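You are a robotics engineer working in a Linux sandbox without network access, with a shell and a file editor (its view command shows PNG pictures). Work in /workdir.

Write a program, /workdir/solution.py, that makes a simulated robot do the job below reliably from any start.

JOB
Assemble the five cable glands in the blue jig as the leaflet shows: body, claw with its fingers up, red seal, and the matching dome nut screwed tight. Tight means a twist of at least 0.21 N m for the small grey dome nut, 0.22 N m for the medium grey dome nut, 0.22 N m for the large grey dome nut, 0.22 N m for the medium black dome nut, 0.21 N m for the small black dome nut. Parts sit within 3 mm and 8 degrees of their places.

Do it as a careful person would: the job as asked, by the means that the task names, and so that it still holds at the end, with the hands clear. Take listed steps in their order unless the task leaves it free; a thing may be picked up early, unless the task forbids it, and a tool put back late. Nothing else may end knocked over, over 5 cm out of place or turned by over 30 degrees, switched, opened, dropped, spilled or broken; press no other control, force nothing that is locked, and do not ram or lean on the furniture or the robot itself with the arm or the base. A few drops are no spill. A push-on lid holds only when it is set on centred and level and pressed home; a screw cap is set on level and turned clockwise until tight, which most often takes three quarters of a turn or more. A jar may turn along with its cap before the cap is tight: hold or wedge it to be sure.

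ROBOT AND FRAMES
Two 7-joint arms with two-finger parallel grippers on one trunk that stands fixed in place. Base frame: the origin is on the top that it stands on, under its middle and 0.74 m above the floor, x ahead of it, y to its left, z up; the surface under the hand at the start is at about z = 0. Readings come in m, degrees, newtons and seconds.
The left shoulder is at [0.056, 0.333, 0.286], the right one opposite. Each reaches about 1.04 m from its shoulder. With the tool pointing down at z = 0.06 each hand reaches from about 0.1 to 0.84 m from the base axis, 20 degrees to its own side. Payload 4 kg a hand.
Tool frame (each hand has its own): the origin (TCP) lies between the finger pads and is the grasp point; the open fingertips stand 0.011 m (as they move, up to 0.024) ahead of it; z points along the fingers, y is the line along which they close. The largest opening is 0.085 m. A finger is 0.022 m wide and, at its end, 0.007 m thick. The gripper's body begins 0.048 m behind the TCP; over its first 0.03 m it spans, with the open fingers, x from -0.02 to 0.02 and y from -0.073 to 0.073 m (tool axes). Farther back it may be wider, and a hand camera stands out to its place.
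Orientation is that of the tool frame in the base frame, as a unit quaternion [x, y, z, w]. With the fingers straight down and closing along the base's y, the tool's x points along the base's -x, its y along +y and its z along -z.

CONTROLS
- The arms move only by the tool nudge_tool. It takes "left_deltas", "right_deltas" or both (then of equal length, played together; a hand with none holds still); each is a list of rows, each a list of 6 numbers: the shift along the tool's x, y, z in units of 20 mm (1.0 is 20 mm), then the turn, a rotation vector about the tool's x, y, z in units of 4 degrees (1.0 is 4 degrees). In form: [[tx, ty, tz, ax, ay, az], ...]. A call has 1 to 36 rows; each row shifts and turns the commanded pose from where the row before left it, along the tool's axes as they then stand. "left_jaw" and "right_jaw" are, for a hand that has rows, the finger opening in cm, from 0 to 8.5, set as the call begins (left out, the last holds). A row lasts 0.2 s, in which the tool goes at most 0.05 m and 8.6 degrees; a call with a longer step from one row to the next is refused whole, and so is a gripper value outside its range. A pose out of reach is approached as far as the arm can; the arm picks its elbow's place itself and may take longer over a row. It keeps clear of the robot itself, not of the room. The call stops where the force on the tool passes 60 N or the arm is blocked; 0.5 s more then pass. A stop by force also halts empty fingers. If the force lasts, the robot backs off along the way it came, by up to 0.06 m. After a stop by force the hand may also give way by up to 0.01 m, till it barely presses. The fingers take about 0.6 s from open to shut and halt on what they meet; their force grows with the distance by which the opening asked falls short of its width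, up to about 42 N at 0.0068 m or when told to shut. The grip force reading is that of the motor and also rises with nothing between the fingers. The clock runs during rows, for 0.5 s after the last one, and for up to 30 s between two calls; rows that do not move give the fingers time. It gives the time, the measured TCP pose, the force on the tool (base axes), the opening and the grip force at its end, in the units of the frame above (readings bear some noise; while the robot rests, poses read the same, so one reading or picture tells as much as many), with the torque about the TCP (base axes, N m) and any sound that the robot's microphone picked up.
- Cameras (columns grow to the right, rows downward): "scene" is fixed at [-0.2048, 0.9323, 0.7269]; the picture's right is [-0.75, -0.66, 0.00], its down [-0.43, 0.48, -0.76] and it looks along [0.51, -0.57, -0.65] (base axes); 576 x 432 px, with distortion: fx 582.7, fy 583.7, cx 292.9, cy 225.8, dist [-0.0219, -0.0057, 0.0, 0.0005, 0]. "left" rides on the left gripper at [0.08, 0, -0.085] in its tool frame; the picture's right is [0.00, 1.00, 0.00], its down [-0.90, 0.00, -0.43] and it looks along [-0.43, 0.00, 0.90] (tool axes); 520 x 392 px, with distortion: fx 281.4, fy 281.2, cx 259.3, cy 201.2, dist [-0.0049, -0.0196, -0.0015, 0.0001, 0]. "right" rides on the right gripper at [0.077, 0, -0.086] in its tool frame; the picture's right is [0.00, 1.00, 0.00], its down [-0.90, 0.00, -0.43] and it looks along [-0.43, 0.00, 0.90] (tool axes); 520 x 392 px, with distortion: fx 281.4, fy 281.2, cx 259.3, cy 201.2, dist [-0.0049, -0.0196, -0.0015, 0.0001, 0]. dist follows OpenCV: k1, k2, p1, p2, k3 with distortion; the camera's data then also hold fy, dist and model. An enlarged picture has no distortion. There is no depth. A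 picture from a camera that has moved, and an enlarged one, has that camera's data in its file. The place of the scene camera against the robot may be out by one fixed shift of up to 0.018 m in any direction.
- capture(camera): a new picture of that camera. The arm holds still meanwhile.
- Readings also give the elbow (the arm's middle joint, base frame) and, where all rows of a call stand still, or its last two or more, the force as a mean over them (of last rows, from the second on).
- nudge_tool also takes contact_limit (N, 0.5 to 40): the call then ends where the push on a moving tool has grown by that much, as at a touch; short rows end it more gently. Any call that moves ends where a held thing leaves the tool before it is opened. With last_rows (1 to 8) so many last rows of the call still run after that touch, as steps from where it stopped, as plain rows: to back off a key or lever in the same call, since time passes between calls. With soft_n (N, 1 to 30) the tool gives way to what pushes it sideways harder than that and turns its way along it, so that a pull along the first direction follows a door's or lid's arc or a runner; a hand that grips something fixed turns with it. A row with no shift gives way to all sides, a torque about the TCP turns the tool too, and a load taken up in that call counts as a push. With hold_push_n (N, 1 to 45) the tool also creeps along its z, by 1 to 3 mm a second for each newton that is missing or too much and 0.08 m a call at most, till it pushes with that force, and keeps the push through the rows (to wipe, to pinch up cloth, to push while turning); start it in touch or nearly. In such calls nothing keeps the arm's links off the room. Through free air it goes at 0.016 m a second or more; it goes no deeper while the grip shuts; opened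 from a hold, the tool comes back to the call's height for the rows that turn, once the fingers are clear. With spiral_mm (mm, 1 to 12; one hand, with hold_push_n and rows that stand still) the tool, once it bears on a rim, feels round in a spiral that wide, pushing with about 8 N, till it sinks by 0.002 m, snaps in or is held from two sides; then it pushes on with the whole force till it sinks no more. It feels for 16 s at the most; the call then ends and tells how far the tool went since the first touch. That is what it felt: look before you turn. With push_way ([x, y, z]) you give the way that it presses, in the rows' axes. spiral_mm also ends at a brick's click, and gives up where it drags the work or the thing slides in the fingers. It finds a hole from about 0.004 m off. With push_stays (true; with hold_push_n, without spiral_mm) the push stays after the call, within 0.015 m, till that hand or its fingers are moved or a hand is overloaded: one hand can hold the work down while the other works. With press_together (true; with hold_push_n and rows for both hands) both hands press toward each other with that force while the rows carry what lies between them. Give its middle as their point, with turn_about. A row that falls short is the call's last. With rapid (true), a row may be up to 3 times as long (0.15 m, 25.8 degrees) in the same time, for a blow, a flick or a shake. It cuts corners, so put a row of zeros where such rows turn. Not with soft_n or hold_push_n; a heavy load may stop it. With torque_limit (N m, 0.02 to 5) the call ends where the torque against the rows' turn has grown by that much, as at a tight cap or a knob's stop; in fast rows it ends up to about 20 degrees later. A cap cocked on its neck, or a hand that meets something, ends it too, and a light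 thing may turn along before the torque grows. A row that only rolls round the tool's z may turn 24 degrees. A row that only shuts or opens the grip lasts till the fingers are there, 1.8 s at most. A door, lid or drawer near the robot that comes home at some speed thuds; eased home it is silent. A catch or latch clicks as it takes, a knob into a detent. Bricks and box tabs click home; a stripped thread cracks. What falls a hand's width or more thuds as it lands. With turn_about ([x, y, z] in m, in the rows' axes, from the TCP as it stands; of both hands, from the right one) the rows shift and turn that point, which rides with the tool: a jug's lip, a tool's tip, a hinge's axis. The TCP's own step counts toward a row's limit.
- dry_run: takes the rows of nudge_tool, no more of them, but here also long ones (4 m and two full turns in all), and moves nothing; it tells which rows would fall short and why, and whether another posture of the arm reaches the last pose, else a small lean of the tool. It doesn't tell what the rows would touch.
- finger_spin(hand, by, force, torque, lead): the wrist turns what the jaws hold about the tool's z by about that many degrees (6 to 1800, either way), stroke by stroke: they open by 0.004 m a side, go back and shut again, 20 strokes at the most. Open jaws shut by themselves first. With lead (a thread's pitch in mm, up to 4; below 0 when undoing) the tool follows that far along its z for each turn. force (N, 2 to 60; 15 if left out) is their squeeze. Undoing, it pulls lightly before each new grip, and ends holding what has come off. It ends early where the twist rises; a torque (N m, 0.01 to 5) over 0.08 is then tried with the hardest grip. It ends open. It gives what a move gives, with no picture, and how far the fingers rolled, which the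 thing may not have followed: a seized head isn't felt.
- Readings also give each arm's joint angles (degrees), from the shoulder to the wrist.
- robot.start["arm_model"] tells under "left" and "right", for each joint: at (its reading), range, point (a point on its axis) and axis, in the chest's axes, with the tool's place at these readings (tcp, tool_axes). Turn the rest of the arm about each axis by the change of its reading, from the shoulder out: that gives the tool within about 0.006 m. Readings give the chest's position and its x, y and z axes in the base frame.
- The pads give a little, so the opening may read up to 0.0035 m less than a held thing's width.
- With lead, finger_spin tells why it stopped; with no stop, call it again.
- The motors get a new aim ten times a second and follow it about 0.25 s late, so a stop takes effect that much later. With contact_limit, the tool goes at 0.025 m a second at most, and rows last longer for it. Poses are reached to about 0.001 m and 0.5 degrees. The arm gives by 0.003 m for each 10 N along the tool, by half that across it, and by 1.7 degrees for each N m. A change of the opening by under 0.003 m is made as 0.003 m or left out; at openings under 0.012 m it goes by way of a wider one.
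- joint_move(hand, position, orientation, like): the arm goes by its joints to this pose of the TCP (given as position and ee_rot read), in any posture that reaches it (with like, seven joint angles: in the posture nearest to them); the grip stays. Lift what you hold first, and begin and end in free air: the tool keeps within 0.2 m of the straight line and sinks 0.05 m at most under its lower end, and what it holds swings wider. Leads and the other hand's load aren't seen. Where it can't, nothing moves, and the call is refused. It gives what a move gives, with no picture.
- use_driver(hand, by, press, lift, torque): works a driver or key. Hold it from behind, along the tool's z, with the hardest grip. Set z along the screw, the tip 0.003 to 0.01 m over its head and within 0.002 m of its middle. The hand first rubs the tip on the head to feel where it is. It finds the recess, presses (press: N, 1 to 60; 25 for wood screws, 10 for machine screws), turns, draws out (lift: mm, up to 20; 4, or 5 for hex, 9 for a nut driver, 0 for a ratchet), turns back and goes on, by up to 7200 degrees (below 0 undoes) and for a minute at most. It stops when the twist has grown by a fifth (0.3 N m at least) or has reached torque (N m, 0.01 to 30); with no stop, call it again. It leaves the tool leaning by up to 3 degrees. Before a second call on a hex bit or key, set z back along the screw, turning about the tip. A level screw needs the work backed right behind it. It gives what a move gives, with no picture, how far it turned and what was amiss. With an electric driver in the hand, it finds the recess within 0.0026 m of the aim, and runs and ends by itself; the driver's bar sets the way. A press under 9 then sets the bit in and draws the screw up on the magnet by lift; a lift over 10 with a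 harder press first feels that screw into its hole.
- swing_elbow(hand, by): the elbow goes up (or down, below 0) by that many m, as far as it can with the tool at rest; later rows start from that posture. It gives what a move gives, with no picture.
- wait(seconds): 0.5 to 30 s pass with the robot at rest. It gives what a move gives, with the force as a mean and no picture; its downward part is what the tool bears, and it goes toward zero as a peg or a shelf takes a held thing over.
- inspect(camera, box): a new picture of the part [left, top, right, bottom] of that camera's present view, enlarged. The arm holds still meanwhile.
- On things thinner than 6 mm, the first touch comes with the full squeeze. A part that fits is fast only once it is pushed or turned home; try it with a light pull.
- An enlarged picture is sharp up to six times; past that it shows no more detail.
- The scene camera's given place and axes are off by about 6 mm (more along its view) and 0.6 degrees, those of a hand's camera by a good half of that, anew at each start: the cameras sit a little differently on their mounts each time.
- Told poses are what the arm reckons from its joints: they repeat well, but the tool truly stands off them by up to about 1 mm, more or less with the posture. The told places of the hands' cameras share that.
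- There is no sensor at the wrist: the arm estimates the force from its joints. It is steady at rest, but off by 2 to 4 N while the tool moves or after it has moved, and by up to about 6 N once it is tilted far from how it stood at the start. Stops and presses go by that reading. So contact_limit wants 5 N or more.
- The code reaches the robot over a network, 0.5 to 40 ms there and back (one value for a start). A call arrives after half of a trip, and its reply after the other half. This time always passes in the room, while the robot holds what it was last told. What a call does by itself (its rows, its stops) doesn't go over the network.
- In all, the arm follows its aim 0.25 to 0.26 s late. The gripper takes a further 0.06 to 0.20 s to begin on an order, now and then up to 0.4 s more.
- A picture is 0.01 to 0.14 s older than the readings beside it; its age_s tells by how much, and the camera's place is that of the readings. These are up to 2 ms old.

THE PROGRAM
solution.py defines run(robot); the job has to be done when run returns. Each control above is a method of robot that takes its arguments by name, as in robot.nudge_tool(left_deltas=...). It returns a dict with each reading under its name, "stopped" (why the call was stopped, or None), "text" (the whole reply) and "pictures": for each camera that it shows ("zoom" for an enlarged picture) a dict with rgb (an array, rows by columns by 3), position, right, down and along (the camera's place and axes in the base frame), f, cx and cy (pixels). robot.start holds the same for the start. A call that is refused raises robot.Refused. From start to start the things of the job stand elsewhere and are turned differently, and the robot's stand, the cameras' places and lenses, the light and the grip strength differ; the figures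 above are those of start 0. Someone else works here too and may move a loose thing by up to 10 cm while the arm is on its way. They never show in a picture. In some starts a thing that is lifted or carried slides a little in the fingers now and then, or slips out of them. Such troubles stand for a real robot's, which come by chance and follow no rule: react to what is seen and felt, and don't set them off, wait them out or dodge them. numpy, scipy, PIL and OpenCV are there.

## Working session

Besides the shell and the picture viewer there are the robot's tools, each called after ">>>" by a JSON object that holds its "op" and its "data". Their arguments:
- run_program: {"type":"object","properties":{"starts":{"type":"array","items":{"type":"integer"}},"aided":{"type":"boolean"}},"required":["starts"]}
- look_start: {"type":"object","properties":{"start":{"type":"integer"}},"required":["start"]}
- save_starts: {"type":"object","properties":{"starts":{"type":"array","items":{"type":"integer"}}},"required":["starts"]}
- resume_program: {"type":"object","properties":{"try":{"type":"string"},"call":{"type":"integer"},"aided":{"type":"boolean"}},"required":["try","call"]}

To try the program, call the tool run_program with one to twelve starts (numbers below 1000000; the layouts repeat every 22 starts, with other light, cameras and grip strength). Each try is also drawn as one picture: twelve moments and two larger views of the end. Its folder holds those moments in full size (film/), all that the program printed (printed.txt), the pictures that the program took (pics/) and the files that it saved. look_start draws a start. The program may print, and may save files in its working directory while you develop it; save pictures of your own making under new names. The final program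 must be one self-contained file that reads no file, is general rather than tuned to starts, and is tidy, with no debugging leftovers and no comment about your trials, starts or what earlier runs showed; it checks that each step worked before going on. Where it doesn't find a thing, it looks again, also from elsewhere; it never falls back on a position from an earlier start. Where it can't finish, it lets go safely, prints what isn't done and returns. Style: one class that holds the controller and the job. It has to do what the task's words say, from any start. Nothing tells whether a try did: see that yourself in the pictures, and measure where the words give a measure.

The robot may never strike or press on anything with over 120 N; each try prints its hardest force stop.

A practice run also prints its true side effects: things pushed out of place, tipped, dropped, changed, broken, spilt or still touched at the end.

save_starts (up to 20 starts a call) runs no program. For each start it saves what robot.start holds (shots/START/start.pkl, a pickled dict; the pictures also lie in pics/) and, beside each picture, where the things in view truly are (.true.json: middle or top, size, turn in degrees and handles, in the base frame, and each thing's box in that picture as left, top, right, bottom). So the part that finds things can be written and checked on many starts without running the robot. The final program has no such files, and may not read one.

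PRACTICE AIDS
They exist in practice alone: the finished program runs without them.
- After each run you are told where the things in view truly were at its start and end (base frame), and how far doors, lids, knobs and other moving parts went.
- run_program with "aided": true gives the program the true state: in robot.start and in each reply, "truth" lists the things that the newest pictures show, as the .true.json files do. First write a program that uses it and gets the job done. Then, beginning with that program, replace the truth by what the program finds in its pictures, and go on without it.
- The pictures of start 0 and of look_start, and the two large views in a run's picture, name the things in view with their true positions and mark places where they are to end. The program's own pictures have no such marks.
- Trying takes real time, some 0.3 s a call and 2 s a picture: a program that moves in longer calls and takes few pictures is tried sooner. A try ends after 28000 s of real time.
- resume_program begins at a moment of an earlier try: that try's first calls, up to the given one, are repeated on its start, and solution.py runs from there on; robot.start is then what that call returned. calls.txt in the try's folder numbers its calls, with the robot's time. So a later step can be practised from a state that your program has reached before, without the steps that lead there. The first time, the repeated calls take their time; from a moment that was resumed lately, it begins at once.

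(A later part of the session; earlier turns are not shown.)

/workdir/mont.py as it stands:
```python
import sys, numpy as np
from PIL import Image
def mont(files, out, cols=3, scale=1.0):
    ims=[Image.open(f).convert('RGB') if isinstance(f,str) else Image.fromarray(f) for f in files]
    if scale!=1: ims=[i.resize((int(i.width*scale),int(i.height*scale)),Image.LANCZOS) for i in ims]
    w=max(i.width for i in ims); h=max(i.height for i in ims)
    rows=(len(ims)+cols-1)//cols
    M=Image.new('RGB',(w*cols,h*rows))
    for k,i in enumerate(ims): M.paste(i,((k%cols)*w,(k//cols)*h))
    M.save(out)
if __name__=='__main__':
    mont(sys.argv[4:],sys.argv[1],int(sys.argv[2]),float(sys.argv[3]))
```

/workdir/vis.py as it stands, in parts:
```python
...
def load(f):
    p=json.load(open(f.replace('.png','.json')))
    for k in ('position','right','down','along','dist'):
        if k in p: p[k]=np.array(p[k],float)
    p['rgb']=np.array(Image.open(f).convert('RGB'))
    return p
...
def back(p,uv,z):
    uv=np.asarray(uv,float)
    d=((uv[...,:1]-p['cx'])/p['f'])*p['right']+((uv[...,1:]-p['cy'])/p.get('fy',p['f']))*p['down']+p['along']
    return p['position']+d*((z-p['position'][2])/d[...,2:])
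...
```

>>> {"op": "run_program", "data": {"starts": [0,1,2,3,4,8,12,13,14,16,19,21], "aided": true}}

```text
start 0: the program ran to its end; ended at 54 s after 49 calls; force stops 0; side effects: none; picture: runs/016_start0/film.png
truly, at the start (base frame, m): small grey gland body middle [0.185, 0.403, 0.015], turned 48.0 degrees; small claw middle [0.1, 0.531, 0.009], turned -14.0 degrees; medium grey gland body middle [0.169, 0.605, 0.015], turned -150.0 degrees; medium claw middle [0.456, 0.448, 0.009], turned 67.0 degrees; large grey gland body middle [0.386, 0.438, 0.015], turned -180.0 degrees; large claw middle [0.376, 0.592, 0.009], turned 58.0 degrees; large seal middle [0.175, 0.47, 0.008], turned -10.0 degrees; medium black gland body middle [0.08, 0.443, 0.015], turned -177.0 degrees; medium claw middle [0.391, 0.68, 0.009], turned -180.0 degrees; medium seal middle [0.29, 0.676, 0.008], turned 175.0 degrees; small black gland body middle [0.356, 0.16, 0.015], turned 173.0 degrees; small claw middle [0.473, 0.585, 0.009], turned 82.0 degrees; small seal middle [0.399, 0.256, 0.008], turned 162.0 degrees; small grey dome nut middle [0.423, 0.501, 0.012], turned -88.0 degrees; medium grey dome nut middle [0.458, 0.252, 0.012], turned -168.0 degrees; large grey dome nut middle [0.437, 0.332, 0.012], turned -177.0 degrees
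truly, at the end (base frame, m): small grey gland body middle [0.185, 0.403, 0.015], turned 48.0 degrees; small claw middle [0.1, 0.531, 0.009], turned -14.0 degrees; small seal middle [0.131, 0.148, 0.008], turned -72.0 degrees; medium grey gland body middle [0.169, 0.605, 0.015], turned -150.0 degrees; medium claw middle [0.456, 0.448, 0.009], turned 67.0 degrees; medium seal middle [0.114, 0.261, 0.008], turned 128.0 degrees; large grey gland body middle [0.386, 0.438, 0.015], turned -180.0 degrees; large claw middle [0.376, 0.592, 0.009], turned 58.0 degrees; large seal middle [0.175, 0.47, 0.008], turned -10.0 degrees; medium black gland body middle [0.08, 0.443, 0.015], turned -177.0 degrees; medium claw middle [0.391, 0.68, 0.009], turned -180.0 degrees; medium seal middle [0.29, 0.676, 0.008], turned 175.0 degrees; small black gland body middle [0.356, 0.16, 0.015], turned 173.0 degrees; small claw middle [0.473, 0.585, 0.009], turned 82.0 degrees; small seal middle [0.399, 0.256, 0.008], turned 162.0 degrees; small grey dome nut middle [0.423, 0.501, 0.012], turned -88.0 degrees
park [0.3704, -0.3302, 0.3497] [5.3, -0.3, 5.8, 99.0, -0.2, 81.2, 90.1] 3.1
[0.297 0.401 0.008] [13, 16, 18, 20, 22, 25, 32, 35, 37]
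rms [0.48 0.35 0.32 0.36 0.64 0.37]

start 1: the program ran to its end; ended at 53 s after 49 calls; force stops 0; side effects: none; picture: runs/016_start1/film.png
truly, at the start (base frame, m): small grey gland body middle [0.442, 0.634, 0.015], turned -70.0 degrees; small claw middle [0.463, 0.709, 0.009], turned -36.0 degrees; small seal middle [0.464, 0.174, 0.008], turned -141.0 degrees; medium grey gland body middle [0.448, 0.459, 0.015], turned 59.0 degrees; medium claw middle [0.316, 0.686, 0.009], turned -162.0 degrees; medium seal middle [0.339, 0.207, 0.008], turned 51.0 degrees; large grey gland body middle [0.356, 0.438, 0.015], turned -131.0 degrees; large claw middle [0.137, 0.709, 0.009], turned 145.0 degrees; medium black gland body middle [0.15, 0.389, 0.015], turned -127.0 degrees; medium claw middle [0.432, 0.533, 0.009], turned -58.0 degrees; medium seal middle [0.197, 0.582, 0.008], turned -16.0 degrees; small black gland body middle [0.564, 0.203, 0.015], turned 42.0 degrees; small claw middle [0.384, 0.733, 0.009], turned 94.0 degrees; small seal middle [0.047, 0.439, 0.008], turned 5.0 degrees; small grey dome nut middle [0.088, 0.628, 0.012], turned 166.0 degrees; medium grey dome nut middle [0.438, 0.233, 0.012], turned -19.0 degrees
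truly, at the end (base frame, m): small grey gland body middle [0.442, 0.634, 0.015], turned -70.0 degrees; small claw middle [0.463, 0.709, 0.009], turned -36.0 degrees; small seal middle [0.464, 0.174, 0.008], turned -141.0 degrees; medium grey gland body middle [0.448, 0.459, 0.015], turned 59.0 degrees; medium claw middle [0.316, 0.686, 0.009], turned -162.0 degrees; medium seal middle [0.339, 0.207, 0.008], turned 51.0 degrees; large grey gland body middle [0.356, 0.438, 0.015], turned -131.0 degrees; large claw middle [0.137, 0.709, 0.009], turned 145.0 degrees; medium black gland body middle [0.15, 0.389, 0.015], turned -127.0 degrees; medium claw middle [0.432, 0.533, 0.009], turned -58.0 degrees; medium seal middle [0.197, 0.582, 0.008], turned -16.0 degrees; small black gland body middle [0.564, 0.203, 0.015], turned 42.0 degrees; small claw middle [0.384, 0.733, 0.009], turned 94.0 degrees; small seal middle [0.047, 0.439, 0.008], turned 5.0 degrees; small grey dome nut middle [0.088, 0.628, 0.012], turned 166.0 degrees; medium grey dome nut middle [0.438, 0.233, 0.012], turned -19.0 degrees
park [0.3702, -0.3304, 0.3501] [4.5, -0.2, 5.1, 98.9, -0.3, 81.3, 90.7] 2.9
[0.289 0.445 0.008] [13, 15, 17, 19, 21, 24, 32, 35, 37]
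rms [0.26 0.18 0.2  0.23 0.36 0.29]

start 2: the program ran to its end; ended at 58 s after 49 calls; force stops 0; side effects: none; picture: runs/016_start2/film.png
truly, at the start (base frame, m): small grey gland body middle [0.366, 0.384, 0.015], turned 6.0 degrees; small claw middle [0.008, 0.718, 0.009], turned -51.0 degrees; small seal middle [0.4, 0.281, 0.008], turned -27.0 degrees; medium grey gland body middle [0.44, 0.641, 0.015], turned 142.0 degrees; medium claw middle [0.151, 0.284, 0.009], turned 169.0 degrees; medium seal middle [0.364, 0.642, 0.008], turned 103.0 degrees; large grey gland body middle [0.352, 0.542, 0.015], turned -147.0 degrees; large claw middle [0.113, 0.482, 0.009], turned 64.0 degrees; large seal middle [0.194, 0.436, 0.008], turned -129.0 degrees; medium black gland body middle [0.119, 0.582, 0.015], turned -172.0 degrees; medium claw middle [0.096, 0.66, 0.009], turned 176.0 degrees; medium seal middle [0.198, 0.526, 0.008], turned 67.0 degrees; small black gland body middle [0.238, 0.281, 0.015], turned 5.0 degrees; small claw middle [0.185, 0.617, 0.009], turned -113.0 degrees; small seal middle [0.379, 0.327, 0.008], turned 106.0 degrees; small grey dome nut middle [0.164, 0.742, 0.012], turned 119.0 degrees
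truly, at the end (base frame, m): small grey gland body middle [0.366, 0.384, 0.015], turned 6.0 degrees; small claw middle [0.008, 0.718, 0.009], turned -51.0 degrees; small seal middle [0.4, 0.281, 0.008], turned -27.0 degrees; medium grey gland body middle [0.44, 0.641, 0.015], turned 142.0 degrees; medium claw middle [0.151, 0.284, 0.009], turned 169.0 degrees; medium seal middle [0.364, 0.642, 0.008], turned 103.0 degrees; large grey gland body middle [0.352, 0.542, 0.015], turned -147.0 degrees; large claw middle [0.113, 0.482, 0.009], turned 64.0 degrees; large seal middle [0.194, 0.436, 0.008], turned -129.0 degrees; medium black gland body middle [0.119, 0.582, 0.015], turned -172.0 degrees; medium claw middle [0.096, 0.66, 0.009], turned 176.0 degrees; medium seal middle [0.198, 0.526, 0.008], turned 67.0 degrees; small black gland body middle [0.238, 0.281, 0.015], turned 5.0 degrees; small claw middle [0.185, 0.617, 0.009], turned -113.0 degrees; small seal middle [0.379, 0.327, 0.008], turned 106.0 degrees; small grey dome nut middle [0.164, 0.742, 0.012], turned 119.0 degrees
park [0.37, -0.3303, 0.3498] [4.7, -0.3, 5.1, 99.0, -0.1, 81.3, 90.5] 3.0
[0.288 0.496 0.008] [15, 17, 20, 23, 25, 28, 36, 39, 41]
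rms [0.22 0.41 0.29 0.38 0.43 0.33]

start 3: the program ran to its end; ended at 51 s after 49 calls; force stops 0; side effects: none; picture: runs/016_start3/film.png
truly, at the start (base frame, m): small grey gland body middle [0.38, 0.223, 0.015], turned -176.0 degrees; small claw middle [0.348, 0.504, 0.009], turned -126.0 degrees; small seal middle [0.38, 0.079, 0.008], turned -103.0 degrees; medium grey gland body middle [0.281, 0.548, 0.015], turned -95.0 degrees; medium claw middle [0.123, 0.269, 0.009], turned -20.0 degrees; medium seal middle [0.186, 0.248, 0.008], turned -133.0 degrees; large grey gland body middle [0.174, 0.375, 0.015], turned -130.0 degrees; large claw middle [0.403, 0.555, 0.009], turned 66.0 degrees; large seal middle [0.042, 0.117, 0.008], turned -137.0 degrees; medium black gland body middle [0.377, 0.4, 0.015], turned -158.0 degrees; medium seal middle [0.169, 0.165, 0.008], turned 108.0 degrees; small black gland body middle [0.401, 0.161, 0.015], turned 150.0 degrees; small claw middle [0.193, 0.101, 0.009], turned -27.0 degrees; small seal middle [0.42, 0.018, 0.008], turned 133.0 degrees; small grey dome nut middle [0.455, 0.37, 0.012], turned -77.0 degrees; medium grey dome nut middle [0.491, 0.021, 0.012], turned 32.0 degrees
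truly, at the end (base frame, m): small grey gland body middle [0.38, 0.223, 0.015], turned -176.0 degrees; small claw middle [0.348, 0.504, 0.009], turned -126.0 degrees; small seal middle [0.38, 0.079, 0.008], turned -103.0 degrees; medium grey gland body middle [0.281, 0.548, 0.015], turned -95.0 degrees; medium claw middle [0.123, 0.269, 0.009], turned -20.0 degrees; medium seal middle [0.186, 0.248, 0.008], turned -133.0 degrees; large grey gland body middle [0.174, 0.375, 0.015], turned -130.0 degrees; large claw middle [0.403, 0.555, 0.009], turned 66.0 degrees; large seal middle [0.042, 0.117, 0.008], turned -137.0 degrees; medium black gland body middle [0.377, 0.4, 0.015], turned -158.0 degrees; medium seal middle [0.169, 0.165, 0.008], turned 108.0 degrees; small black gland body middle [0.401, 0.161, 0.015], turned 150.0 degrees; small claw middle [0.193, 0.101, 0.009], turned -27.0 degrees; small seal middle [0.42, 0.018, 0.008], turned 133.0 degrees; small grey dome nut middle [0.455, 0.37, 0.012], turned -77.0 degrees; medium grey dome nut middle [0.491, 0.021, 0.012], turned 32.0 degrees
park [0.3695, -0.3304, 0.3503] [4.8, -0.4, 5.0, 98.9, 0.1, 81.4, 90.0] 3.0
[0.286 0.291 0.008] [16, 18, 20, 22, 24, 28, 30, 32, 34]
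rms [0.26 0.29 0.34 0.39 0.62 0.31]

start 4: the program ran to its end; ended at 60 s after 49 calls; force stops 0; side effects: none; picture: runs/016_start4/film.png
truly, at the start (base frame, m): small grey gland body middle [0.337, 0.148, 0.015], turned 3.0 degrees; small claw middle [0.179, 0.649, 0.009], turned -40.0 degrees; small seal middle [0.192, 0.223, 0.008], turned -51.0 degrees; medium grey gland body middle [0.414, 0.598, 0.015], turned 90.0 degrees; medium claw middle [0.33, 0.639, 0.009], turned -120.0 degrees; medium seal middle [0.15, 0.383, 0.008], turned 143.0 degrees; large grey gland body middle [0.387, 0.366, 0.015], turned -63.0 degrees; large claw middle [0.403, 0.677, 0.009], turned -1.0 degrees; large seal middle [0.441, 0.181, 0.008], turned -5.0 degrees; medium black gland body middle [0.365, 0.517, 0.015], turned -12.0 degrees; medium claw middle [0.172, 0.458, 0.009], turned -4.0 degrees; medium seal middle [0.122, 0.605, 0.008], turned -88.0 degrees; small black gland body middle [0.366, 0.251, 0.015], turned 174.0 degrees; small claw middle [0.174, 0.526, 0.009], turned -31.0 degrees; small seal middle [0.413, 0.117, 0.008], turned -81.0 degrees; small grey dome nut middle [0.205, 0.301, 0.012], turned -102.0 degrees
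truly, at the end (base frame, m): small grey gland body middle [0.337, 0.148, 0.015], turned 3.0 degrees; small claw middle [0.179, 0.649, 0.009], turned -40.0 degrees; small seal middle [0.192, 0.223, 0.008], turned -51.0 degrees; medium grey gland body middle [0.414, 0.598, 0.015], turned 90.0 degrees; medium claw middle [0.33, 0.639, 0.009], turned -120.0 degrees; medium seal middle [0.15, 0.383, 0.008], turned 143.0 degrees; large grey gland body middle [0.387, 0.366, 0.015], turned -63.0 degrees; large claw middle [0.403, 0.677, 0.009], turned -1.0 degrees; large seal middle [0.441, 0.181, 0.008], turned -5.0 degrees; medium black gland body middle [0.365, 0.517, 0.015], turned -12.0 degrees; medium claw middle [0.172, 0.458, 0.009], turned -4.0 degrees; medium seal middle [0.122, 0.605, 0.008], turned -88.0 degrees; small black gland body middle [0.366, 0.251, 0.015], turned 174.0 degrees; small claw middle [0.174, 0.526, 0.009], turned -31.0 degrees; small seal middle [0.413, 0.117, 0.008], turned -81.0 degrees; small grey dome nut middle [0.205, 0.301, 0.012], turned -102.0 degrees
park [0.3698, -0.3305, 0.3501] [4.2, -0.3, 4.6, 99.0, -0.1, 81.3, 90.5] 3.1
[0.286 0.399 0.008] [16, 19, 22, 24, 26, 30, 37, 40, 42]
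rms [0.39 0.17 0.45 0.41 0.57 0.28]

start 8: the program ran to its end; ended at 52 s after 49 calls; force stops 0; side effects: none; picture: runs/016_start8/film.png
truly, at the start (base frame, m): small grey gland body middle [0.402, 0.231, 0.015], turned -127.0 degrees; small claw middle [0.428, 0.46, 0.009], turned 167.0 degrees; small seal middle [0.142, 0.434, 0.008], turned -65.0 degrees; medium grey gland body middle [0.164, 0.562, 0.015], turned 75.0 degrees; medium claw middle [0.379, 0.414, 0.009], turned -157.0 degrees; medium seal middle [0.345, 0.072, 0.008], turned 42.0 degrees; large grey gland body middle [0.019, 0.21, 0.015], turned -60.0 degrees; large claw middle [0.39, 0.33, 0.009], turned 91.0 degrees; large seal middle [0.546, -0.016, 0.008], turned 44.0 degrees; medium black gland body middle [0.239, 0.08, 0.015], turned -77.0 degrees; medium claw middle [0.446, 0.534, 0.009], turned 25.0 degrees; medium seal middle [0.096, 0.478, 0.008], turned 179.0 degrees; small black gland body middle [0.201, 0.208, 0.015], turned 63.0 degrees; small claw middle [0.359, 0.481, 0.009], turned 104.0 degrees; small grey dome nut middle [0.196, 0.446, 0.012], turned 72.0 degrees; medium grey dome nut middle [0.415, 0.127, 0.012], turned -93.0 degrees
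truly, at the end (base frame, m): small grey gland body middle [0.402, 0.231, 0.015], turned -127.0 degrees; small claw middle [0.428, 0.46, 0.009], turned 167.0 degrees; small seal middle [0.142, 0.434, 0.008], turned -65.0 degrees; medium grey gland body middle [0.164, 0.562, 0.015], turned 75.0 degrees; medium claw middle [0.379, 0.414, 0.009], turned -157.0 degrees; medium seal middle [0.345, 0.072, 0.008], turned 42.0 degrees; large grey gland body middle [0.019, 0.21, 0.015], turned -60.0 degrees; large claw middle [0.39, 0.33, 0.009], turned 91.0 degrees; large seal middle [0.546, -0.016, 0.008], turned 44.0 degrees; medium black gland body middle [0.239, 0.08, 0.015], turned -77.0 degrees; medium claw middle [0.446, 0.534, 0.009], turned 25.0 degrees; medium seal middle [0.096, 0.478, 0.008], turned 179.0 degrees; small black gland body middle [0.201, 0.208, 0.015], turned 63.0 degrees; small claw middle [0.359, 0.481, 0.009], turned 104.0 degrees; small seal middle [0.099, 0.048, 0.008], turned -45.0 degrees; small grey dome nut middle [0.196, 0.446, 0.012], turned 72.0 degrees
park [0.3697, -0.3306, 0.3504] [3.3, -0.4, 3.8, 98.9, -0.1, 81.3, 90.4] 3.0
[0.288 0.303 0.008] [16, 18, 20, 22, 24, 28, 30, 32, 34]
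rms [0.35 0.18 0.45 0.41 0.34 0.42]

start 12: the program ran to its end; ended at 52 s after 49 calls; force stops 0; side effects: none; picture: runs/016_start12/film.png
truly, at the start (base frame, m): small grey gland body middle [0.146, 0.267, 0.015], turned -94.0 degrees; small claw middle [0.209, 0.345, 0.009], turned -43.0 degrees; small seal middle [0.145, 0.367, 0.008], turned -93.0 degrees; medium grey gland body middle [0.43, 0.471, 0.015], turned -166.0 degrees; medium seal middle [0.342, 0.074, 0.008], turned 178.0 degrees; large grey gland body middle [0.388, 0.295, 0.015], turned -65.0 degrees; large claw middle [0.32, 0.565, 0.009], turned -52.0 degrees; large seal middle [0.208, 0.066, 0.008], turned 121.0 degrees; medium black gland body middle [0.039, 0.429, 0.015], turned 23.0 degrees; medium claw middle [0.44, 0.539, 0.009], turned 81.0 degrees; medium seal middle [0.06, 0.232, 0.008], turned -38.0 degrees; small black gland body middle [0.136, 0.023, 0.015], turned -73.0 degrees; small claw middle [0.132, 0.327, 0.009], turned -153.0 degrees; small seal middle [0.451, 0.062, 0.008], turned 12.0 degrees; small grey dome nut middle [0.51, 0.552, 0.012], turned 24.0 degrees; medium grey dome nut middle [0.205, 0.185, 0.012], turned 44.0 degrees
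truly, at the end (base frame, m): small grey gland body middle [0.146, 0.267, 0.015], turned -94.0 degrees; small claw middle [0.209, 0.345, 0.009], turned -43.0 degrees; small seal middle [0.145, 0.367, 0.008], turned -93.0 degrees; medium grey gland body middle [0.43, 0.471, 0.015], turned -166.0 degrees; medium seal middle [0.342, 0.074, 0.008], turned 178.0 degrees; large grey gland body middle [0.388, 0.295, 0.015], turned -65.0 degrees; large claw middle [0.32, 0.565, 0.009], turned -52.0 degrees; large seal middle [0.208, 0.066, 0.008], turned 121.0 degrees; medium black gland body middle [0.039, 0.429, 0.015], turned 23.0 degrees; medium claw middle [0.44, 0.539, 0.009], turned 81.0 degrees; medium seal middle [0.06, 0.232, 0.008], turned -38.0 degrees; small black gland body middle [0.136, 0.023, 0.015], turned -73.0 degrees; small claw middle [0.132, 0.327, 0.009], turned -153.0 degrees; small seal middle [0.451, 0.062, 0.008], turned 12.0 degrees; medium grey dome nut middle [0.205, 0.185, 0.012], turned 44.0 degrees; large grey dome nut middle [0.404, 0.166, 0.012], turned -110.0 degrees
park [0.3696, -0.33, 0.3503] [3.8, -0.4, 4.2, 98.9, -0.1, 81.3, 90.3] 2.9
[0.284 0.302 0.008] [15, 18, 20, 22, 24, 28, 30, 32, 34]
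rms [0.32 0.36 0.44 0.29 0.47 0.3 ]

start 13: the program ran to its end; ended at 59 s after 49 calls; force stops 0; side effects: none; picture: runs/016_start13/film.png
truly, at the start (base frame, m): small grey gland body middle [0.311, 0.233, 0.015], turned -30.0 degrees; small claw middle [0.208, 0.682, 0.009], turned -83.0 degrees; medium grey gland body middle [0.297, 0.665, 0.015], turned 3.0 degrees; medium claw middle [0.374, 0.686, 0.009], turned -173.0 degrees; medium seal middle [0.09, 0.539, 0.008], turned -37.0 degrees; large grey gland body middle [0.333, 0.433, 0.015], turned -89.0 degrees; large claw middle [0.035, 0.711, 0.009], turned -87.0 degrees; large seal middle [0.184, 0.239, 0.008], turned 33.0 degrees; medium black gland body middle [0.334, 0.529, 0.015], turned -91.0 degrees; medium claw middle [0.12, 0.625, 0.009], turned -71.0 degrees; medium seal middle [0.085, 0.407, 0.008], turned 173.0 degrees; small black gland body middle [0.374, 0.24, 0.015], turned -94.0 degrees; small claw middle [-0.013, 0.44, 0.009], turned 79.0 degrees; small grey dome nut middle [0.341, 0.595, 0.012], turned 101.0 degrees; medium grey dome nut middle [0.397, 0.347, 0.012], turned 127.0 degrees; large grey dome nut middle [0.164, 0.546, 0.012], turned -176.0 degrees
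truly, at the end (base frame, m): small grey gland body middle [0.311, 0.233, 0.015], turned -30.0 degrees; small claw middle [0.208, 0.682, 0.009], turned -83.0 degrees; small seal middle [0.077, 0.255, 0.008], turned -78.0 degrees; medium grey gland body middle [0.297, 0.665, 0.015], turned 3.0 degrees; medium claw middle [0.374, 0.686, 0.009], turned -173.0 degrees; medium seal middle [0.09, 0.539, 0.008], turned -37.0 degrees; large grey gland body middle [0.333, 0.433, 0.015], turned -89.0 degrees; large claw middle [0.035, 0.711, 0.009], turned -87.0 degrees; large seal middle [0.184, 0.239, 0.008], turned 33.0 degrees; medium black gland body middle [0.334, 0.529, 0.015], turned -91.0 degrees; medium claw middle [0.12, 0.625, 0.009], turned -71.0 degrees; medium seal middle [0.085, 0.407, 0.008], turned 173.0 degrees; small black gland body middle [0.374, 0.24, 0.015], turned -94.0 degrees; small claw middle [-0.013, 0.44, 0.009], turned 79.0 degrees; small seal middle [0.096, 0.13, 0.008], turned 46.0 degrees; small grey dome nut middle [0.341, 0.595, 0.012], turned 101.0 degrees
park [0.3697, -0.3302, 0.3501] [3.7, -0.1, 4.1, 98.7, -0.1, 81.6, 90.5] 2.9
[0.234 0.443 0.008] [14, 16, 18, 20, 22, 26, 36, 40, 42]
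rms [0.28 0.32 0.22 0.28 0.52 0.2 ]

start 14: the program ran to its end; ended at 53 s after 49 calls; force stops 0; side effects: none; picture: runs/016_start14/film.png
truly, at the start (base frame, m): small grey gland body middle [0.371, 0.53, 0.015], turned -104.0 degrees; small claw middle [0.309, 0.787, 0.009], turned -134.0 degrees; small seal middle [0.103, 0.407, 0.008], turned 74.0 degrees; medium grey gland body middle [0.221, 0.74, 0.015], turned -130.0 degrees; medium claw middle [0.367, 0.299, 0.009], turned 101.0 degrees; medium seal middle [0.199, 0.528, 0.008], turned -82.0 degrees; large grey gland body middle [0.406, 0.661, 0.015], turned 91.0 degrees; large claw middle [0.015, 0.658, 0.009], turned -114.0 degrees; large seal middle [0.232, 0.269, 0.008], turned 100.0 degrees; medium black gland body middle [0.202, 0.604, 0.015], turned -11.0 degrees; medium claw middle [0.134, 0.524, 0.009], turned 158.0 degrees; medium seal middle [0.383, 0.394, 0.008], turned 15.0 degrees; small black gland body middle [0.152, 0.316, 0.015], turned -138.0 degrees; small claw middle [0.122, 0.623, 0.009], turned -39.0 degrees; small seal middle [0.191, 0.463, 0.008], turned -139.0 degrees; small grey dome nut middle [0.34, 0.735, 0.012], turned 100.0 degrees
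truly, at the end (base frame, m): small grey gland body middle [0.371, 0.53, 0.015], turned -104.0 degrees; small claw middle [0.309, 0.787, 0.009], turned -134.0 degrees; small seal middle [0.103, 0.407, 0.008], turned 74.0 degrees; medium grey gland body middle [0.221, 0.74, 0.015], turned -130.0 degrees; medium claw middle [0.367, 0.299, 0.009], turned 101.0 degrees; medium seal middle [0.199, 0.528, 0.008], turned -82.0 degrees; large grey gland body middle [0.406, 0.661, 0.015], turned 91.0 degrees; large claw middle [0.015, 0.658, 0.009], turned -114.0 degrees; large seal middle [0.232, 0.269, 0.008], turned 100.0 degrees; medium black gland body middle [0.202, 0.604, 0.015], turned -11.0 degrees; medium claw middle [0.134, 0.524, 0.009], turned 158.0 degrees; medium seal middle [0.383, 0.394, 0.008], turned 15.0 degrees; small black gland body middle [0.152, 0.316, 0.015], turned -138.0 degrees; small claw middle [0.122, 0.623, 0.009], turned -39.0 degrees; small seal middle [0.191, 0.463, 0.008], turned -139.0 degrees; small grey dome nut middle [0.34, 0.735, 0.012], turned 100.0 degrees
park [0.3697, -0.3301, 0.3499] [4.6, -0.1, 4.8, 98.8, 0.0, 81.6, 90.3] 3.0
[0.289 0.497 0.008] [13, 15, 17, 19, 21, 24, 31, 34, 36]
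rms [0.26 0.11 0.41 0.15 0.67 0.29]

start 16: the program ran to its end; ended at 52 s after 49 calls; force stops 0; side effects: none; picture: runs/016_start16/film.png
truly, at the start (base frame, m): small grey gland body middle [0.525, -0.01, 0.015], turned -26.0 degrees; small seal middle [0.05, 0.238, 0.008], turned -38.0 degrees; medium grey gland body middle [0.493, 0.547, 0.015], turned -78.0 degrees; medium claw middle [0.241, 0.567, 0.009], turned 122.0 degrees; medium seal middle [0.151, 0.26, 0.008], turned -61.0 degrees; large grey gland body middle [0.172, 0.474, 0.015], turned -54.0 degrees; large claw middle [0.167, 0.381, 0.009], turned -51.0 degrees; large seal middle [0.09, 0.166, 0.008], turned 147.0 degrees; medium black gland body middle [0.392, 0.492, 0.015], turned -122.0 degrees; medium claw middle [0.38, 0.219, 0.009], turned -30.0 degrees; medium seal middle [0.139, 0.317, 0.008], turned -119.0 degrees; small black gland body middle [0.431, 0.031, 0.015], turned 48.0 degrees; small claw middle [0.205, 0.317, 0.009], turned -39.0 degrees; small seal middle [0.121, 0.079, 0.008], turned -8.0 degrees; small grey dome nut middle [0.325, 0.501, 0.012], turned 92.0 degrees; medium grey dome nut middle [0.436, 0.111, 0.012], turned -60.0 degrees
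truly, at the end (base frame, m): small grey gland body middle [0.525, -0.01, 0.015], turned -26.0 degrees; small seal middle [0.05, 0.238, 0.008], turned -38.0 degrees; medium grey gland body middle [0.493, 0.547, 0.015], turned -78.0 degrees; medium seal middle [0.151, 0.26, 0.008], turned -61.0 degrees; large grey gland body middle [0.172, 0.474, 0.015], turned -54.0 degrees; large claw middle [0.167, 0.381, 0.009], turned -51.0 degrees; large seal middle [0.09, 0.166, 0.008], turned 147.0 degrees; medium black gland body middle [0.392, 0.492, 0.015], turned -122.0 degrees; medium claw middle [0.38, 0.219, 0.009], turned -30.0 degrees; medium seal middle [0.139, 0.317, 0.008], turned -119.0 degrees; small black gland body middle [0.431, 0.031, 0.015], turned 48.0 degrees; small claw middle [0.205, 0.317, 0.009], turned -39.0 degrees; small seal middle [0.121, 0.079, 0.008], turned -8.0 degrees; small grey dome nut middle [0.325, 0.501, 0.012], turned 92.0 degrees; medium grey dome nut middle [0.436, 0.111, 0.012], turned -60.0 degrees; large grey dome nut middle [0.413, 0.286, 0.012], turned -79.0 degrees
park [0.3695, -0.3301, 0.35] [3.9, -0.1, 4.2, 98.7, -0.1, 81.6, 90.2] 3.1
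[0.287 0.294 0.008] [16, 18, 20, 23, 24, 28, 30, 32, 34]
rms [0.28 0.25 0.45 0.41 0.48 0.49]

start 19: the program ran to its end; ended at 54 s after 49 calls; force stops 0; side effects: none; picture: runs/016_start19/film.png
truly, at the start (base frame, m): small grey gland body middle [0.393, 0.659, 0.015], turned 155.0 degrees; small claw middle [0.202, 0.682, 0.009], turned -46.0 degrees; small seal middle [0.368, 0.415, 0.008], turned 139.0 degrees; medium grey gland body middle [0.353, 0.582, 0.015], turned 174.0 degrees; medium claw middle [0.375, 0.778, 0.009], turned 130.0 degrees; medium seal middle [0.438, 0.276, 0.008], turned 101.0 degrees; large grey gland body middle [0.418, 0.571, 0.015], turned 1.0 degrees; large claw middle [0.078, 0.712, 0.009], turned -140.0 degrees; large seal middle [0.058, 0.582, 0.008], turned 112.0 degrees; medium black gland body middle [0.216, 0.433, 0.015], turned -138.0 degrees; medium claw middle [0.277, 0.781, 0.009], turned -67.0 degrees; medium seal middle [0.374, 0.264, 0.008], turned -152.0 degrees; small black gland body middle [0.166, 0.308, 0.015], turned -72.0 degrees; small claw middle [0.096, 0.651, 0.009], turned 118.0 degrees; small seal middle [0.306, 0.246, 0.008], turned -18.0 degrees; small grey dome nut middle [0.379, 0.487, 0.012], turned 169.0 degrees
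truly, at the end (base frame, m): small grey gland body middle [0.393, 0.659, 0.015], turned 155.0 degrees; small seal middle [0.368, 0.415, 0.008], turned 139.0 degrees; medium grey gland body middle [0.353, 0.582, 0.015], turned 174.0 degrees; medium claw middle [0.375, 0.778, 0.009], turned 130.0 degrees; medium seal middle [0.438, 0.276, 0.008], turned 101.0 degrees; large grey gland body middle [0.418, 0.571, 0.015], turned 1.0 degrees; large claw middle [0.078, 0.712, 0.009], turned -140.0 degrees; large seal middle [0.058, 0.582, 0.008], turned 112.0 degrees; medium black gland body middle [0.216, 0.433, 0.015], turned -138.0 degrees; medium seal middle [0.374, 0.264, 0.008], turned -152.0 degrees; small black gland body middle [0.166, 0.308, 0.015], turned -72.0 degrees; small claw middle [0.096, 0.651, 0.009], turned 118.0 degrees; small seal middle [0.306, 0.246, 0.008], turned -18.0 degrees; small grey dome nut middle [0.379, 0.487, 0.012], turned 169.0 degrees; medium grey dome nut middle [0.436, 0.403, 0.012], turned 80.0 degrees; large grey dome nut middle [0.113, 0.443, 0.012], turned -165.0 degrees
park [0.3698, -0.3303, 0.3498] [3.8, -0.2, 4.1, 98.9, 0.0, 81.4, 90.1] 2.9
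[0.293 0.495 0.008] [13, 15, 17, 19, 21, 24, 31, 34, 36]
rms [0.2  0.16 0.29 0.28 0.48 0.45]

start 21: the program ran to its end; ended at 54 s after 49 calls; force stops 0; side effects: none; picture: runs/016_start21/film.png
truly, at the start (base frame, m): small grey gland body middle [0.215, 0.618, 0.015], turned 47.0 degrees; small claw middle [0.489, 0.738, 0.009], turned -109.0 degrees; small seal middle [0.368, 0.353, 0.008], turned 113.0 degrees; medium grey gland body middle [0.409, 0.666, 0.015], turned 82.0 degrees; medium claw middle [0.163, 0.331, 0.009], turned 71.0 degrees; large grey gland body middle [0.369, 0.463, 0.015], turned 15.0 degrees; large claw middle [0.034, 0.722, 0.009], turned 47.0 degrees; large seal middle [0.129, 0.544, 0.008], turned -16.0 degrees; medium black gland body middle [0.386, 0.784, 0.015], turned 140.0 degrees; medium claw middle [0.113, 0.647, 0.009], turned 161.0 degrees; medium seal middle [0.101, 0.475, 0.008], turned 68.0 degrees; small black gland body middle [0.51, 0.229, 0.015], turned -119.0 degrees; small claw middle [0.044, 0.662, 0.009], turned 139.0 degrees; small grey dome nut middle [0.253, 0.774, 0.012], turned 147.0 degrees; medium grey dome nut middle [0.427, 0.36, 0.012], turned 143.0 degrees; large grey dome nut middle [0.452, 0.467, 0.012], turned -95.0 degrees
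truly, at the end (base frame, m): small grey gland body middle [0.215, 0.618, 0.015], turned 47.0 degrees; small claw middle [0.489, 0.738, 0.009], turned -109.0 degrees; small seal middle [0.368, 0.353, 0.008], turned 113.0 degrees; medium grey gland body middle [0.409, 0.666, 0.015], turned 82.0 degrees; medium claw middle [0.163, 0.331, 0.009], turned 71.0 degrees; medium seal middle [0.114, 0.207, 0.008], turned -72.0 degrees; large grey gland body middle [0.369, 0.463, 0.015], turned 15.0 degrees; large claw middle [0.034, 0.722, 0.009], turned 47.0 degrees; large seal middle [0.129, 0.544, 0.008], turned -16.0 degrees; medium black gland body middle [0.386, 0.784, 0.015], turned 140.0 degrees; medium claw middle [0.113, 0.647, 0.009], turned 161.0 degrees; medium seal middle [0.101, 0.475, 0.008], turned 68.0 degrees; small black gland body middle [0.51, 0.229, 0.015], turned -119.0 degrees; small claw middle [0.044, 0.662, 0.009], turned 139.0 degrees; small seal middle [0.141, 0.152, 0.008], turned 24.0 degrees; small grey dome nut middle [0.253, 0.774, 0.012], turned 147.0 degrees
park [0.37, -0.3303, 0.3501] [3.1, -0.2, 3.3, 98.9, 0.1, 81.3, 90.2] 2.9
[0.283 0.493 0.008] [14, 16, 18, 20, 22, 24, 32, 36, 38]
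rms [0.47 0.31 0.25 0.41 0.28 0.45]
```

```bash
cd /workdir; ls runs/016_start16/pics/*.png | xargs -n1 basename | tr '\n' ' '; python3 mont.py /tmp/m.png 3 1 $(ls runs/016_start16/pics/*_zoom.png); python3 mont.py /tmp/m2.png 4 0.8 $(for s in 0 1 2 3 4 8 12 13 14 16 19 21; do ls runs/016_start$s/pics/*_left.png | sed -n 2p; done)
```

```text
000_left.png 000_right.png 000_scene.png 004_left.png 006_left.png 007_zoom.png 010_left.png 011_zoom.png 013_left.png 014_zoom.png 016_left.png 017_zoom.png 020_left.png 021_zoom.png 023_left.png 024_zoom.png 027_left.png 028_zoom.png 030_left.png 031_zoom.png 033_left.png 034_zoom.png 
```

View /tmp/m.png

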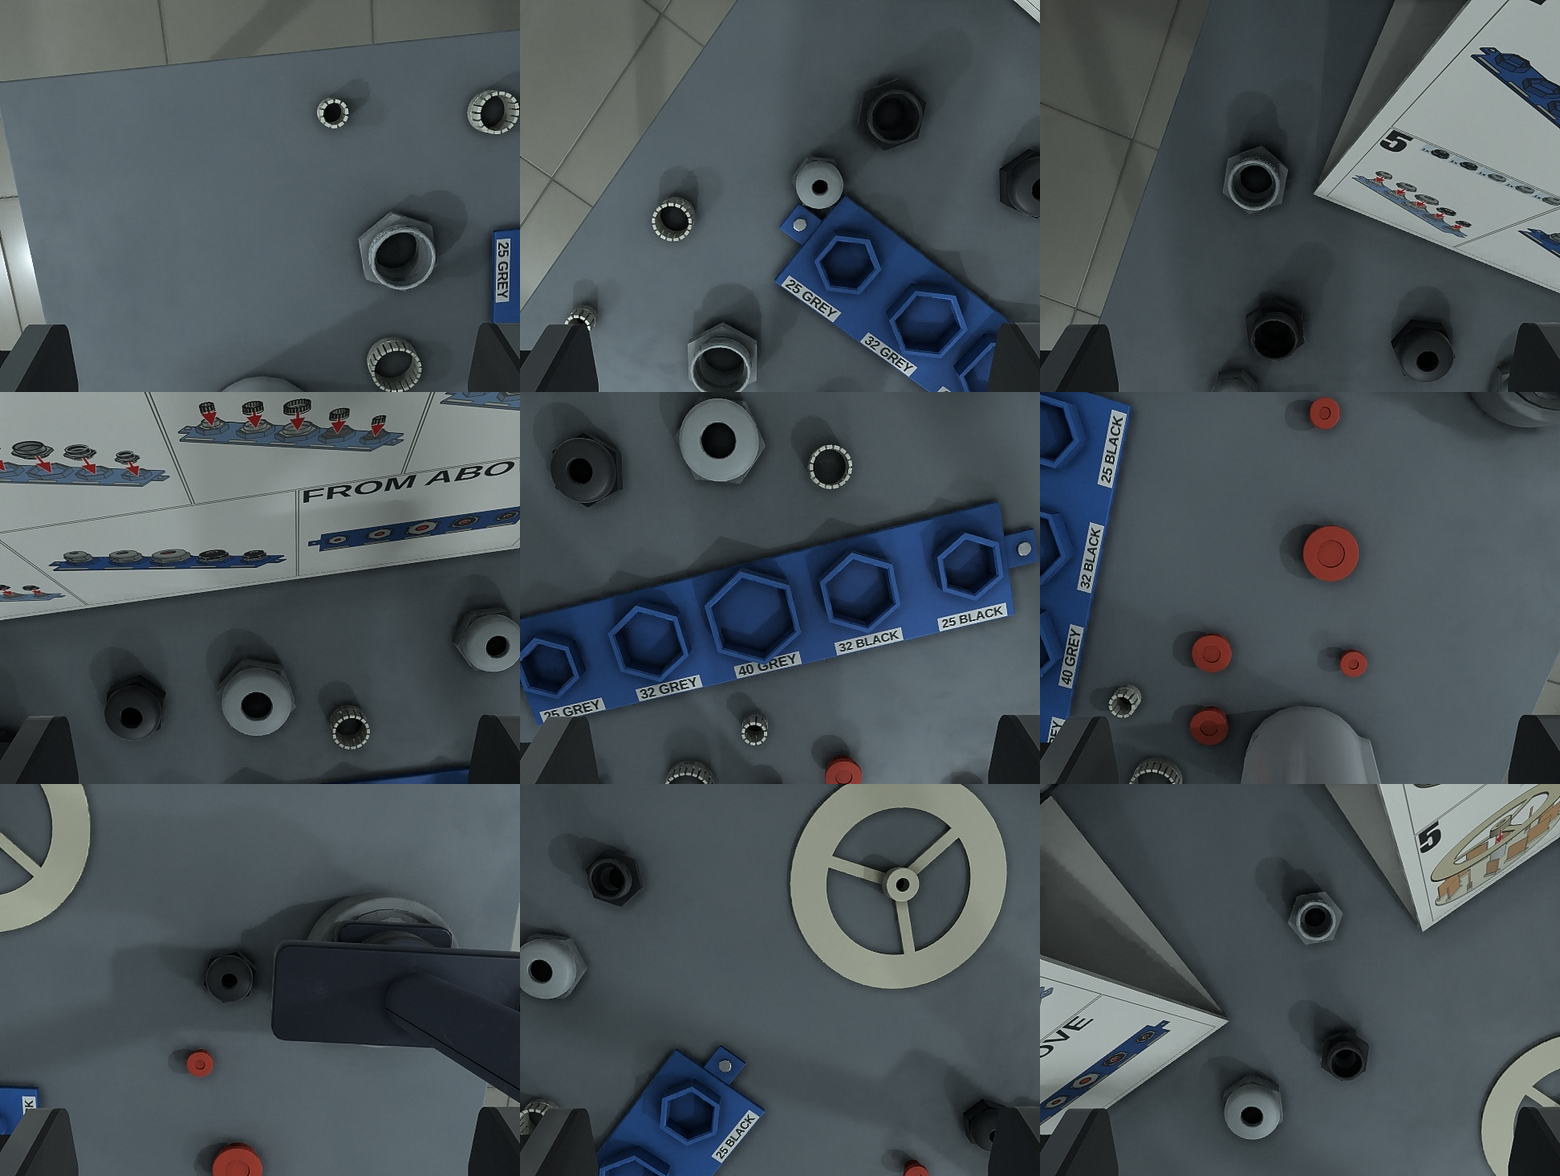

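View /tmp/m2.png

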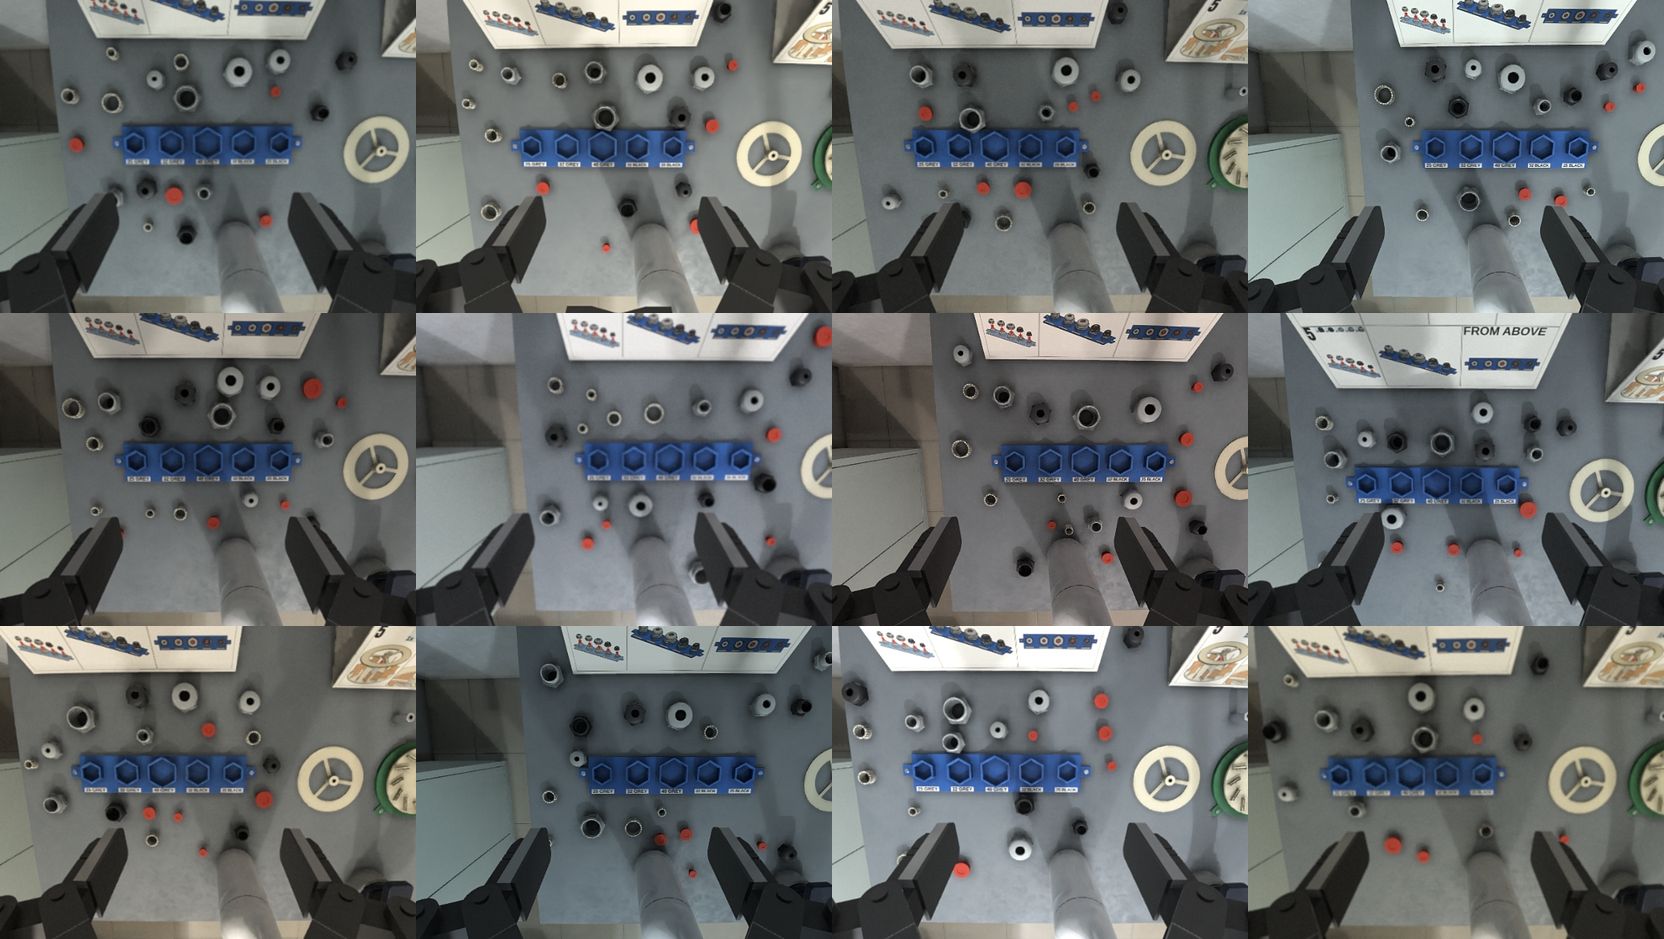

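```bash
cd /workdir; python3 mont.py /tmp/m.png 3 1 runs/016_start16/pics/{023,027,030}_left.png runs/016_start16/pics/000_scene.png runs/016_start12/pics/000_scene.png runs/016_start8/pics/000_scene.png; python3 -c "
import json
for k in ('023','027','030'): 
    j=json.load(open(f'runs/016_start16/pics/{k}_left.json')); print(j['position'],j['along'])
"
```

```text
[0.1251, 0.1121, 0.4008] [-0.0754, 0.2564, -0.9636]
[0.0818, -0.0732, 0.4005] [-0.0142, 0.2702, -0.9627]
[0.3526, -0.0505, 0.4013] [-0.1676, 0.2125, -0.9626]
```

View /tmp/m.png

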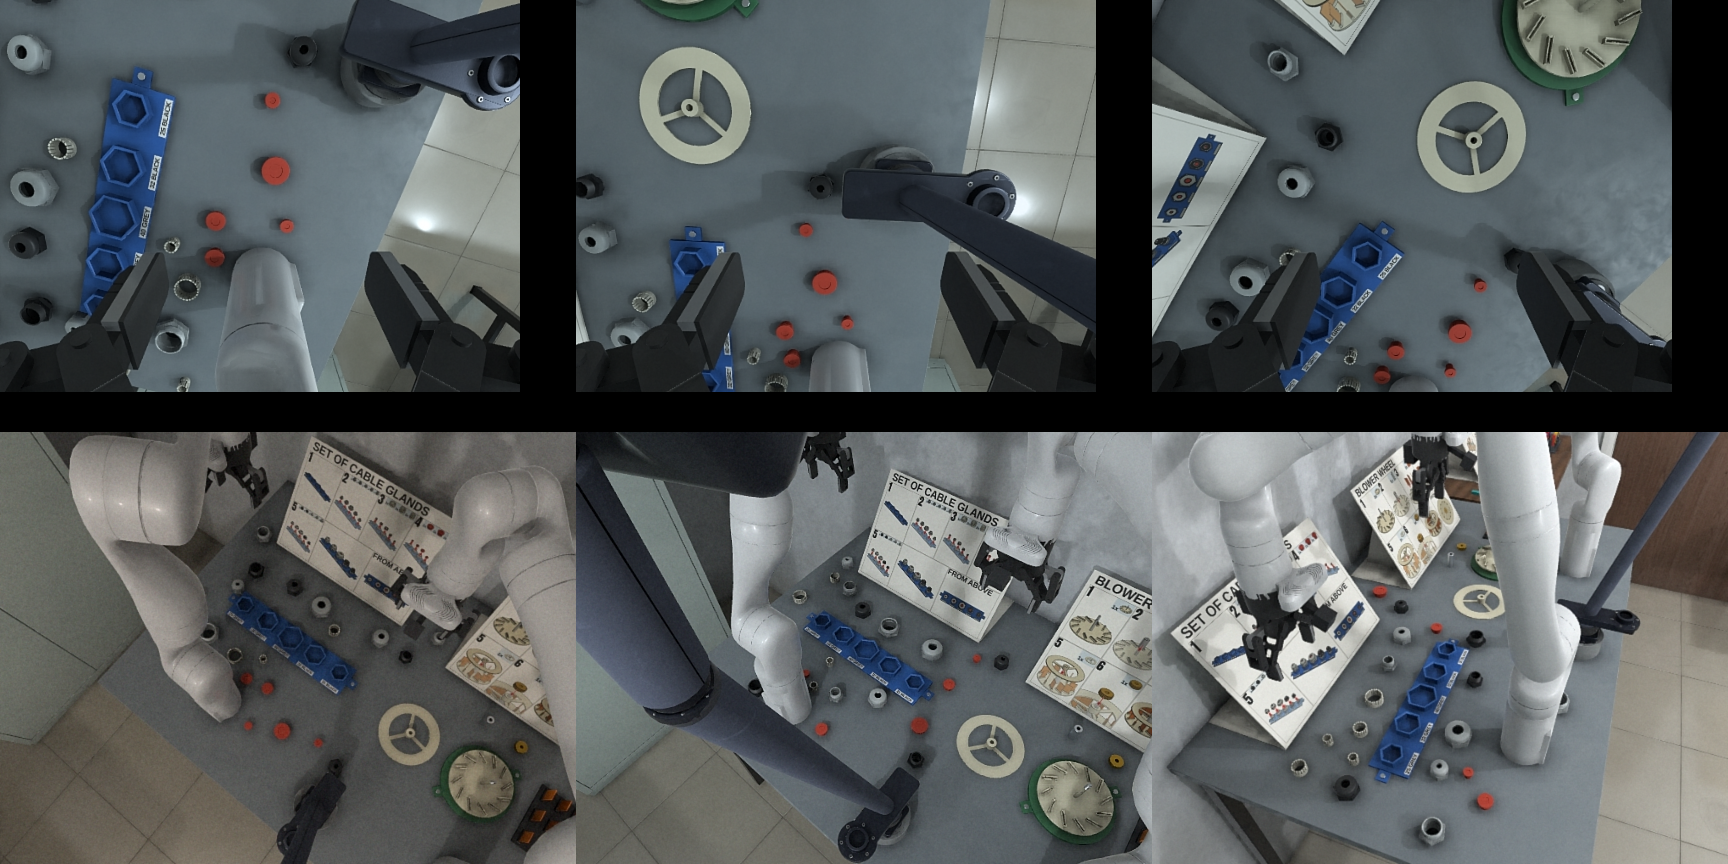

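```bash
cd /workdir; python3 -c "
from vis import *
a=load('runs/016_start16/pics/023_left.png'); b=load('runs/016_start16/pics/027_left.png'); s=load('runs/016_start8/pics/000_scene.png')
def tri(obs):
    A=np.zeros((3,3));y=np.zeros(3)
    for p,uv in obs:
        d=back(p,uv,0)-p['position']; d/=np.linalg.norm(d); M=np.eye(3)-np.outer(d,d); A+=M; y+=M@p['position']
    return np.linalg.solve(A,y).round(3)
print('corner',tri([(a,(341,55)),(b,(267,218))]))
print('round end',tri([(a,(500,75)),(b,(415,201))]))
print('pole foot',tri([(a,(412,42)),(b,(329,197))]))
for z in (0.08,0.1,0.12): print(z,back(b,(267,170),z).round(3),back(b,(267,218),z).round(3))
print('foot', back(a,(341,70),0.0).round(3),back(a,(385,110),0.0).round(3),back(a,(345,75),0.03).round(3),back(a,(385,108),0.03).round(3))
for z in (0.2,0.3,0.4,0.6):
    print(z, back(b,(519,283),z).round(3), back(s,(560,10),z).round(3))
"

```

```text
corner [0.068 0.029 0.103]
round end [-0.092  0.     0.1  ]
pole foot [0.005 0.    0.104]
0.08 [ 0.07  -0.021  0.08 ] [0.067 0.037 0.08 ]
0.1 [ 0.071 -0.024  0.1  ] [0.068 0.03  0.1  ]
0.12 [ 0.072 -0.027  0.12 ] [0.069 0.023 0.12 ]
foot [0.042 0.017 0.   ] [-0.033  0.047  0.   ] [0.042 0.028 0.03 ] [-0.02  0.05  0.03]
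0.2 [-0.134  0.04   0.2  ] [-0.27  -0.899  0.2  ]
0.3 [-0.026 -0.017  0.3  ] [-0.219 -0.59   0.3  ]
0.4 [ 0.081 -0.073  0.4  ] [-0.169 -0.281  0.4  ]
0.6 [ 0.296 -0.185  0.6  ] [-0.068  0.338  0.6  ]
```

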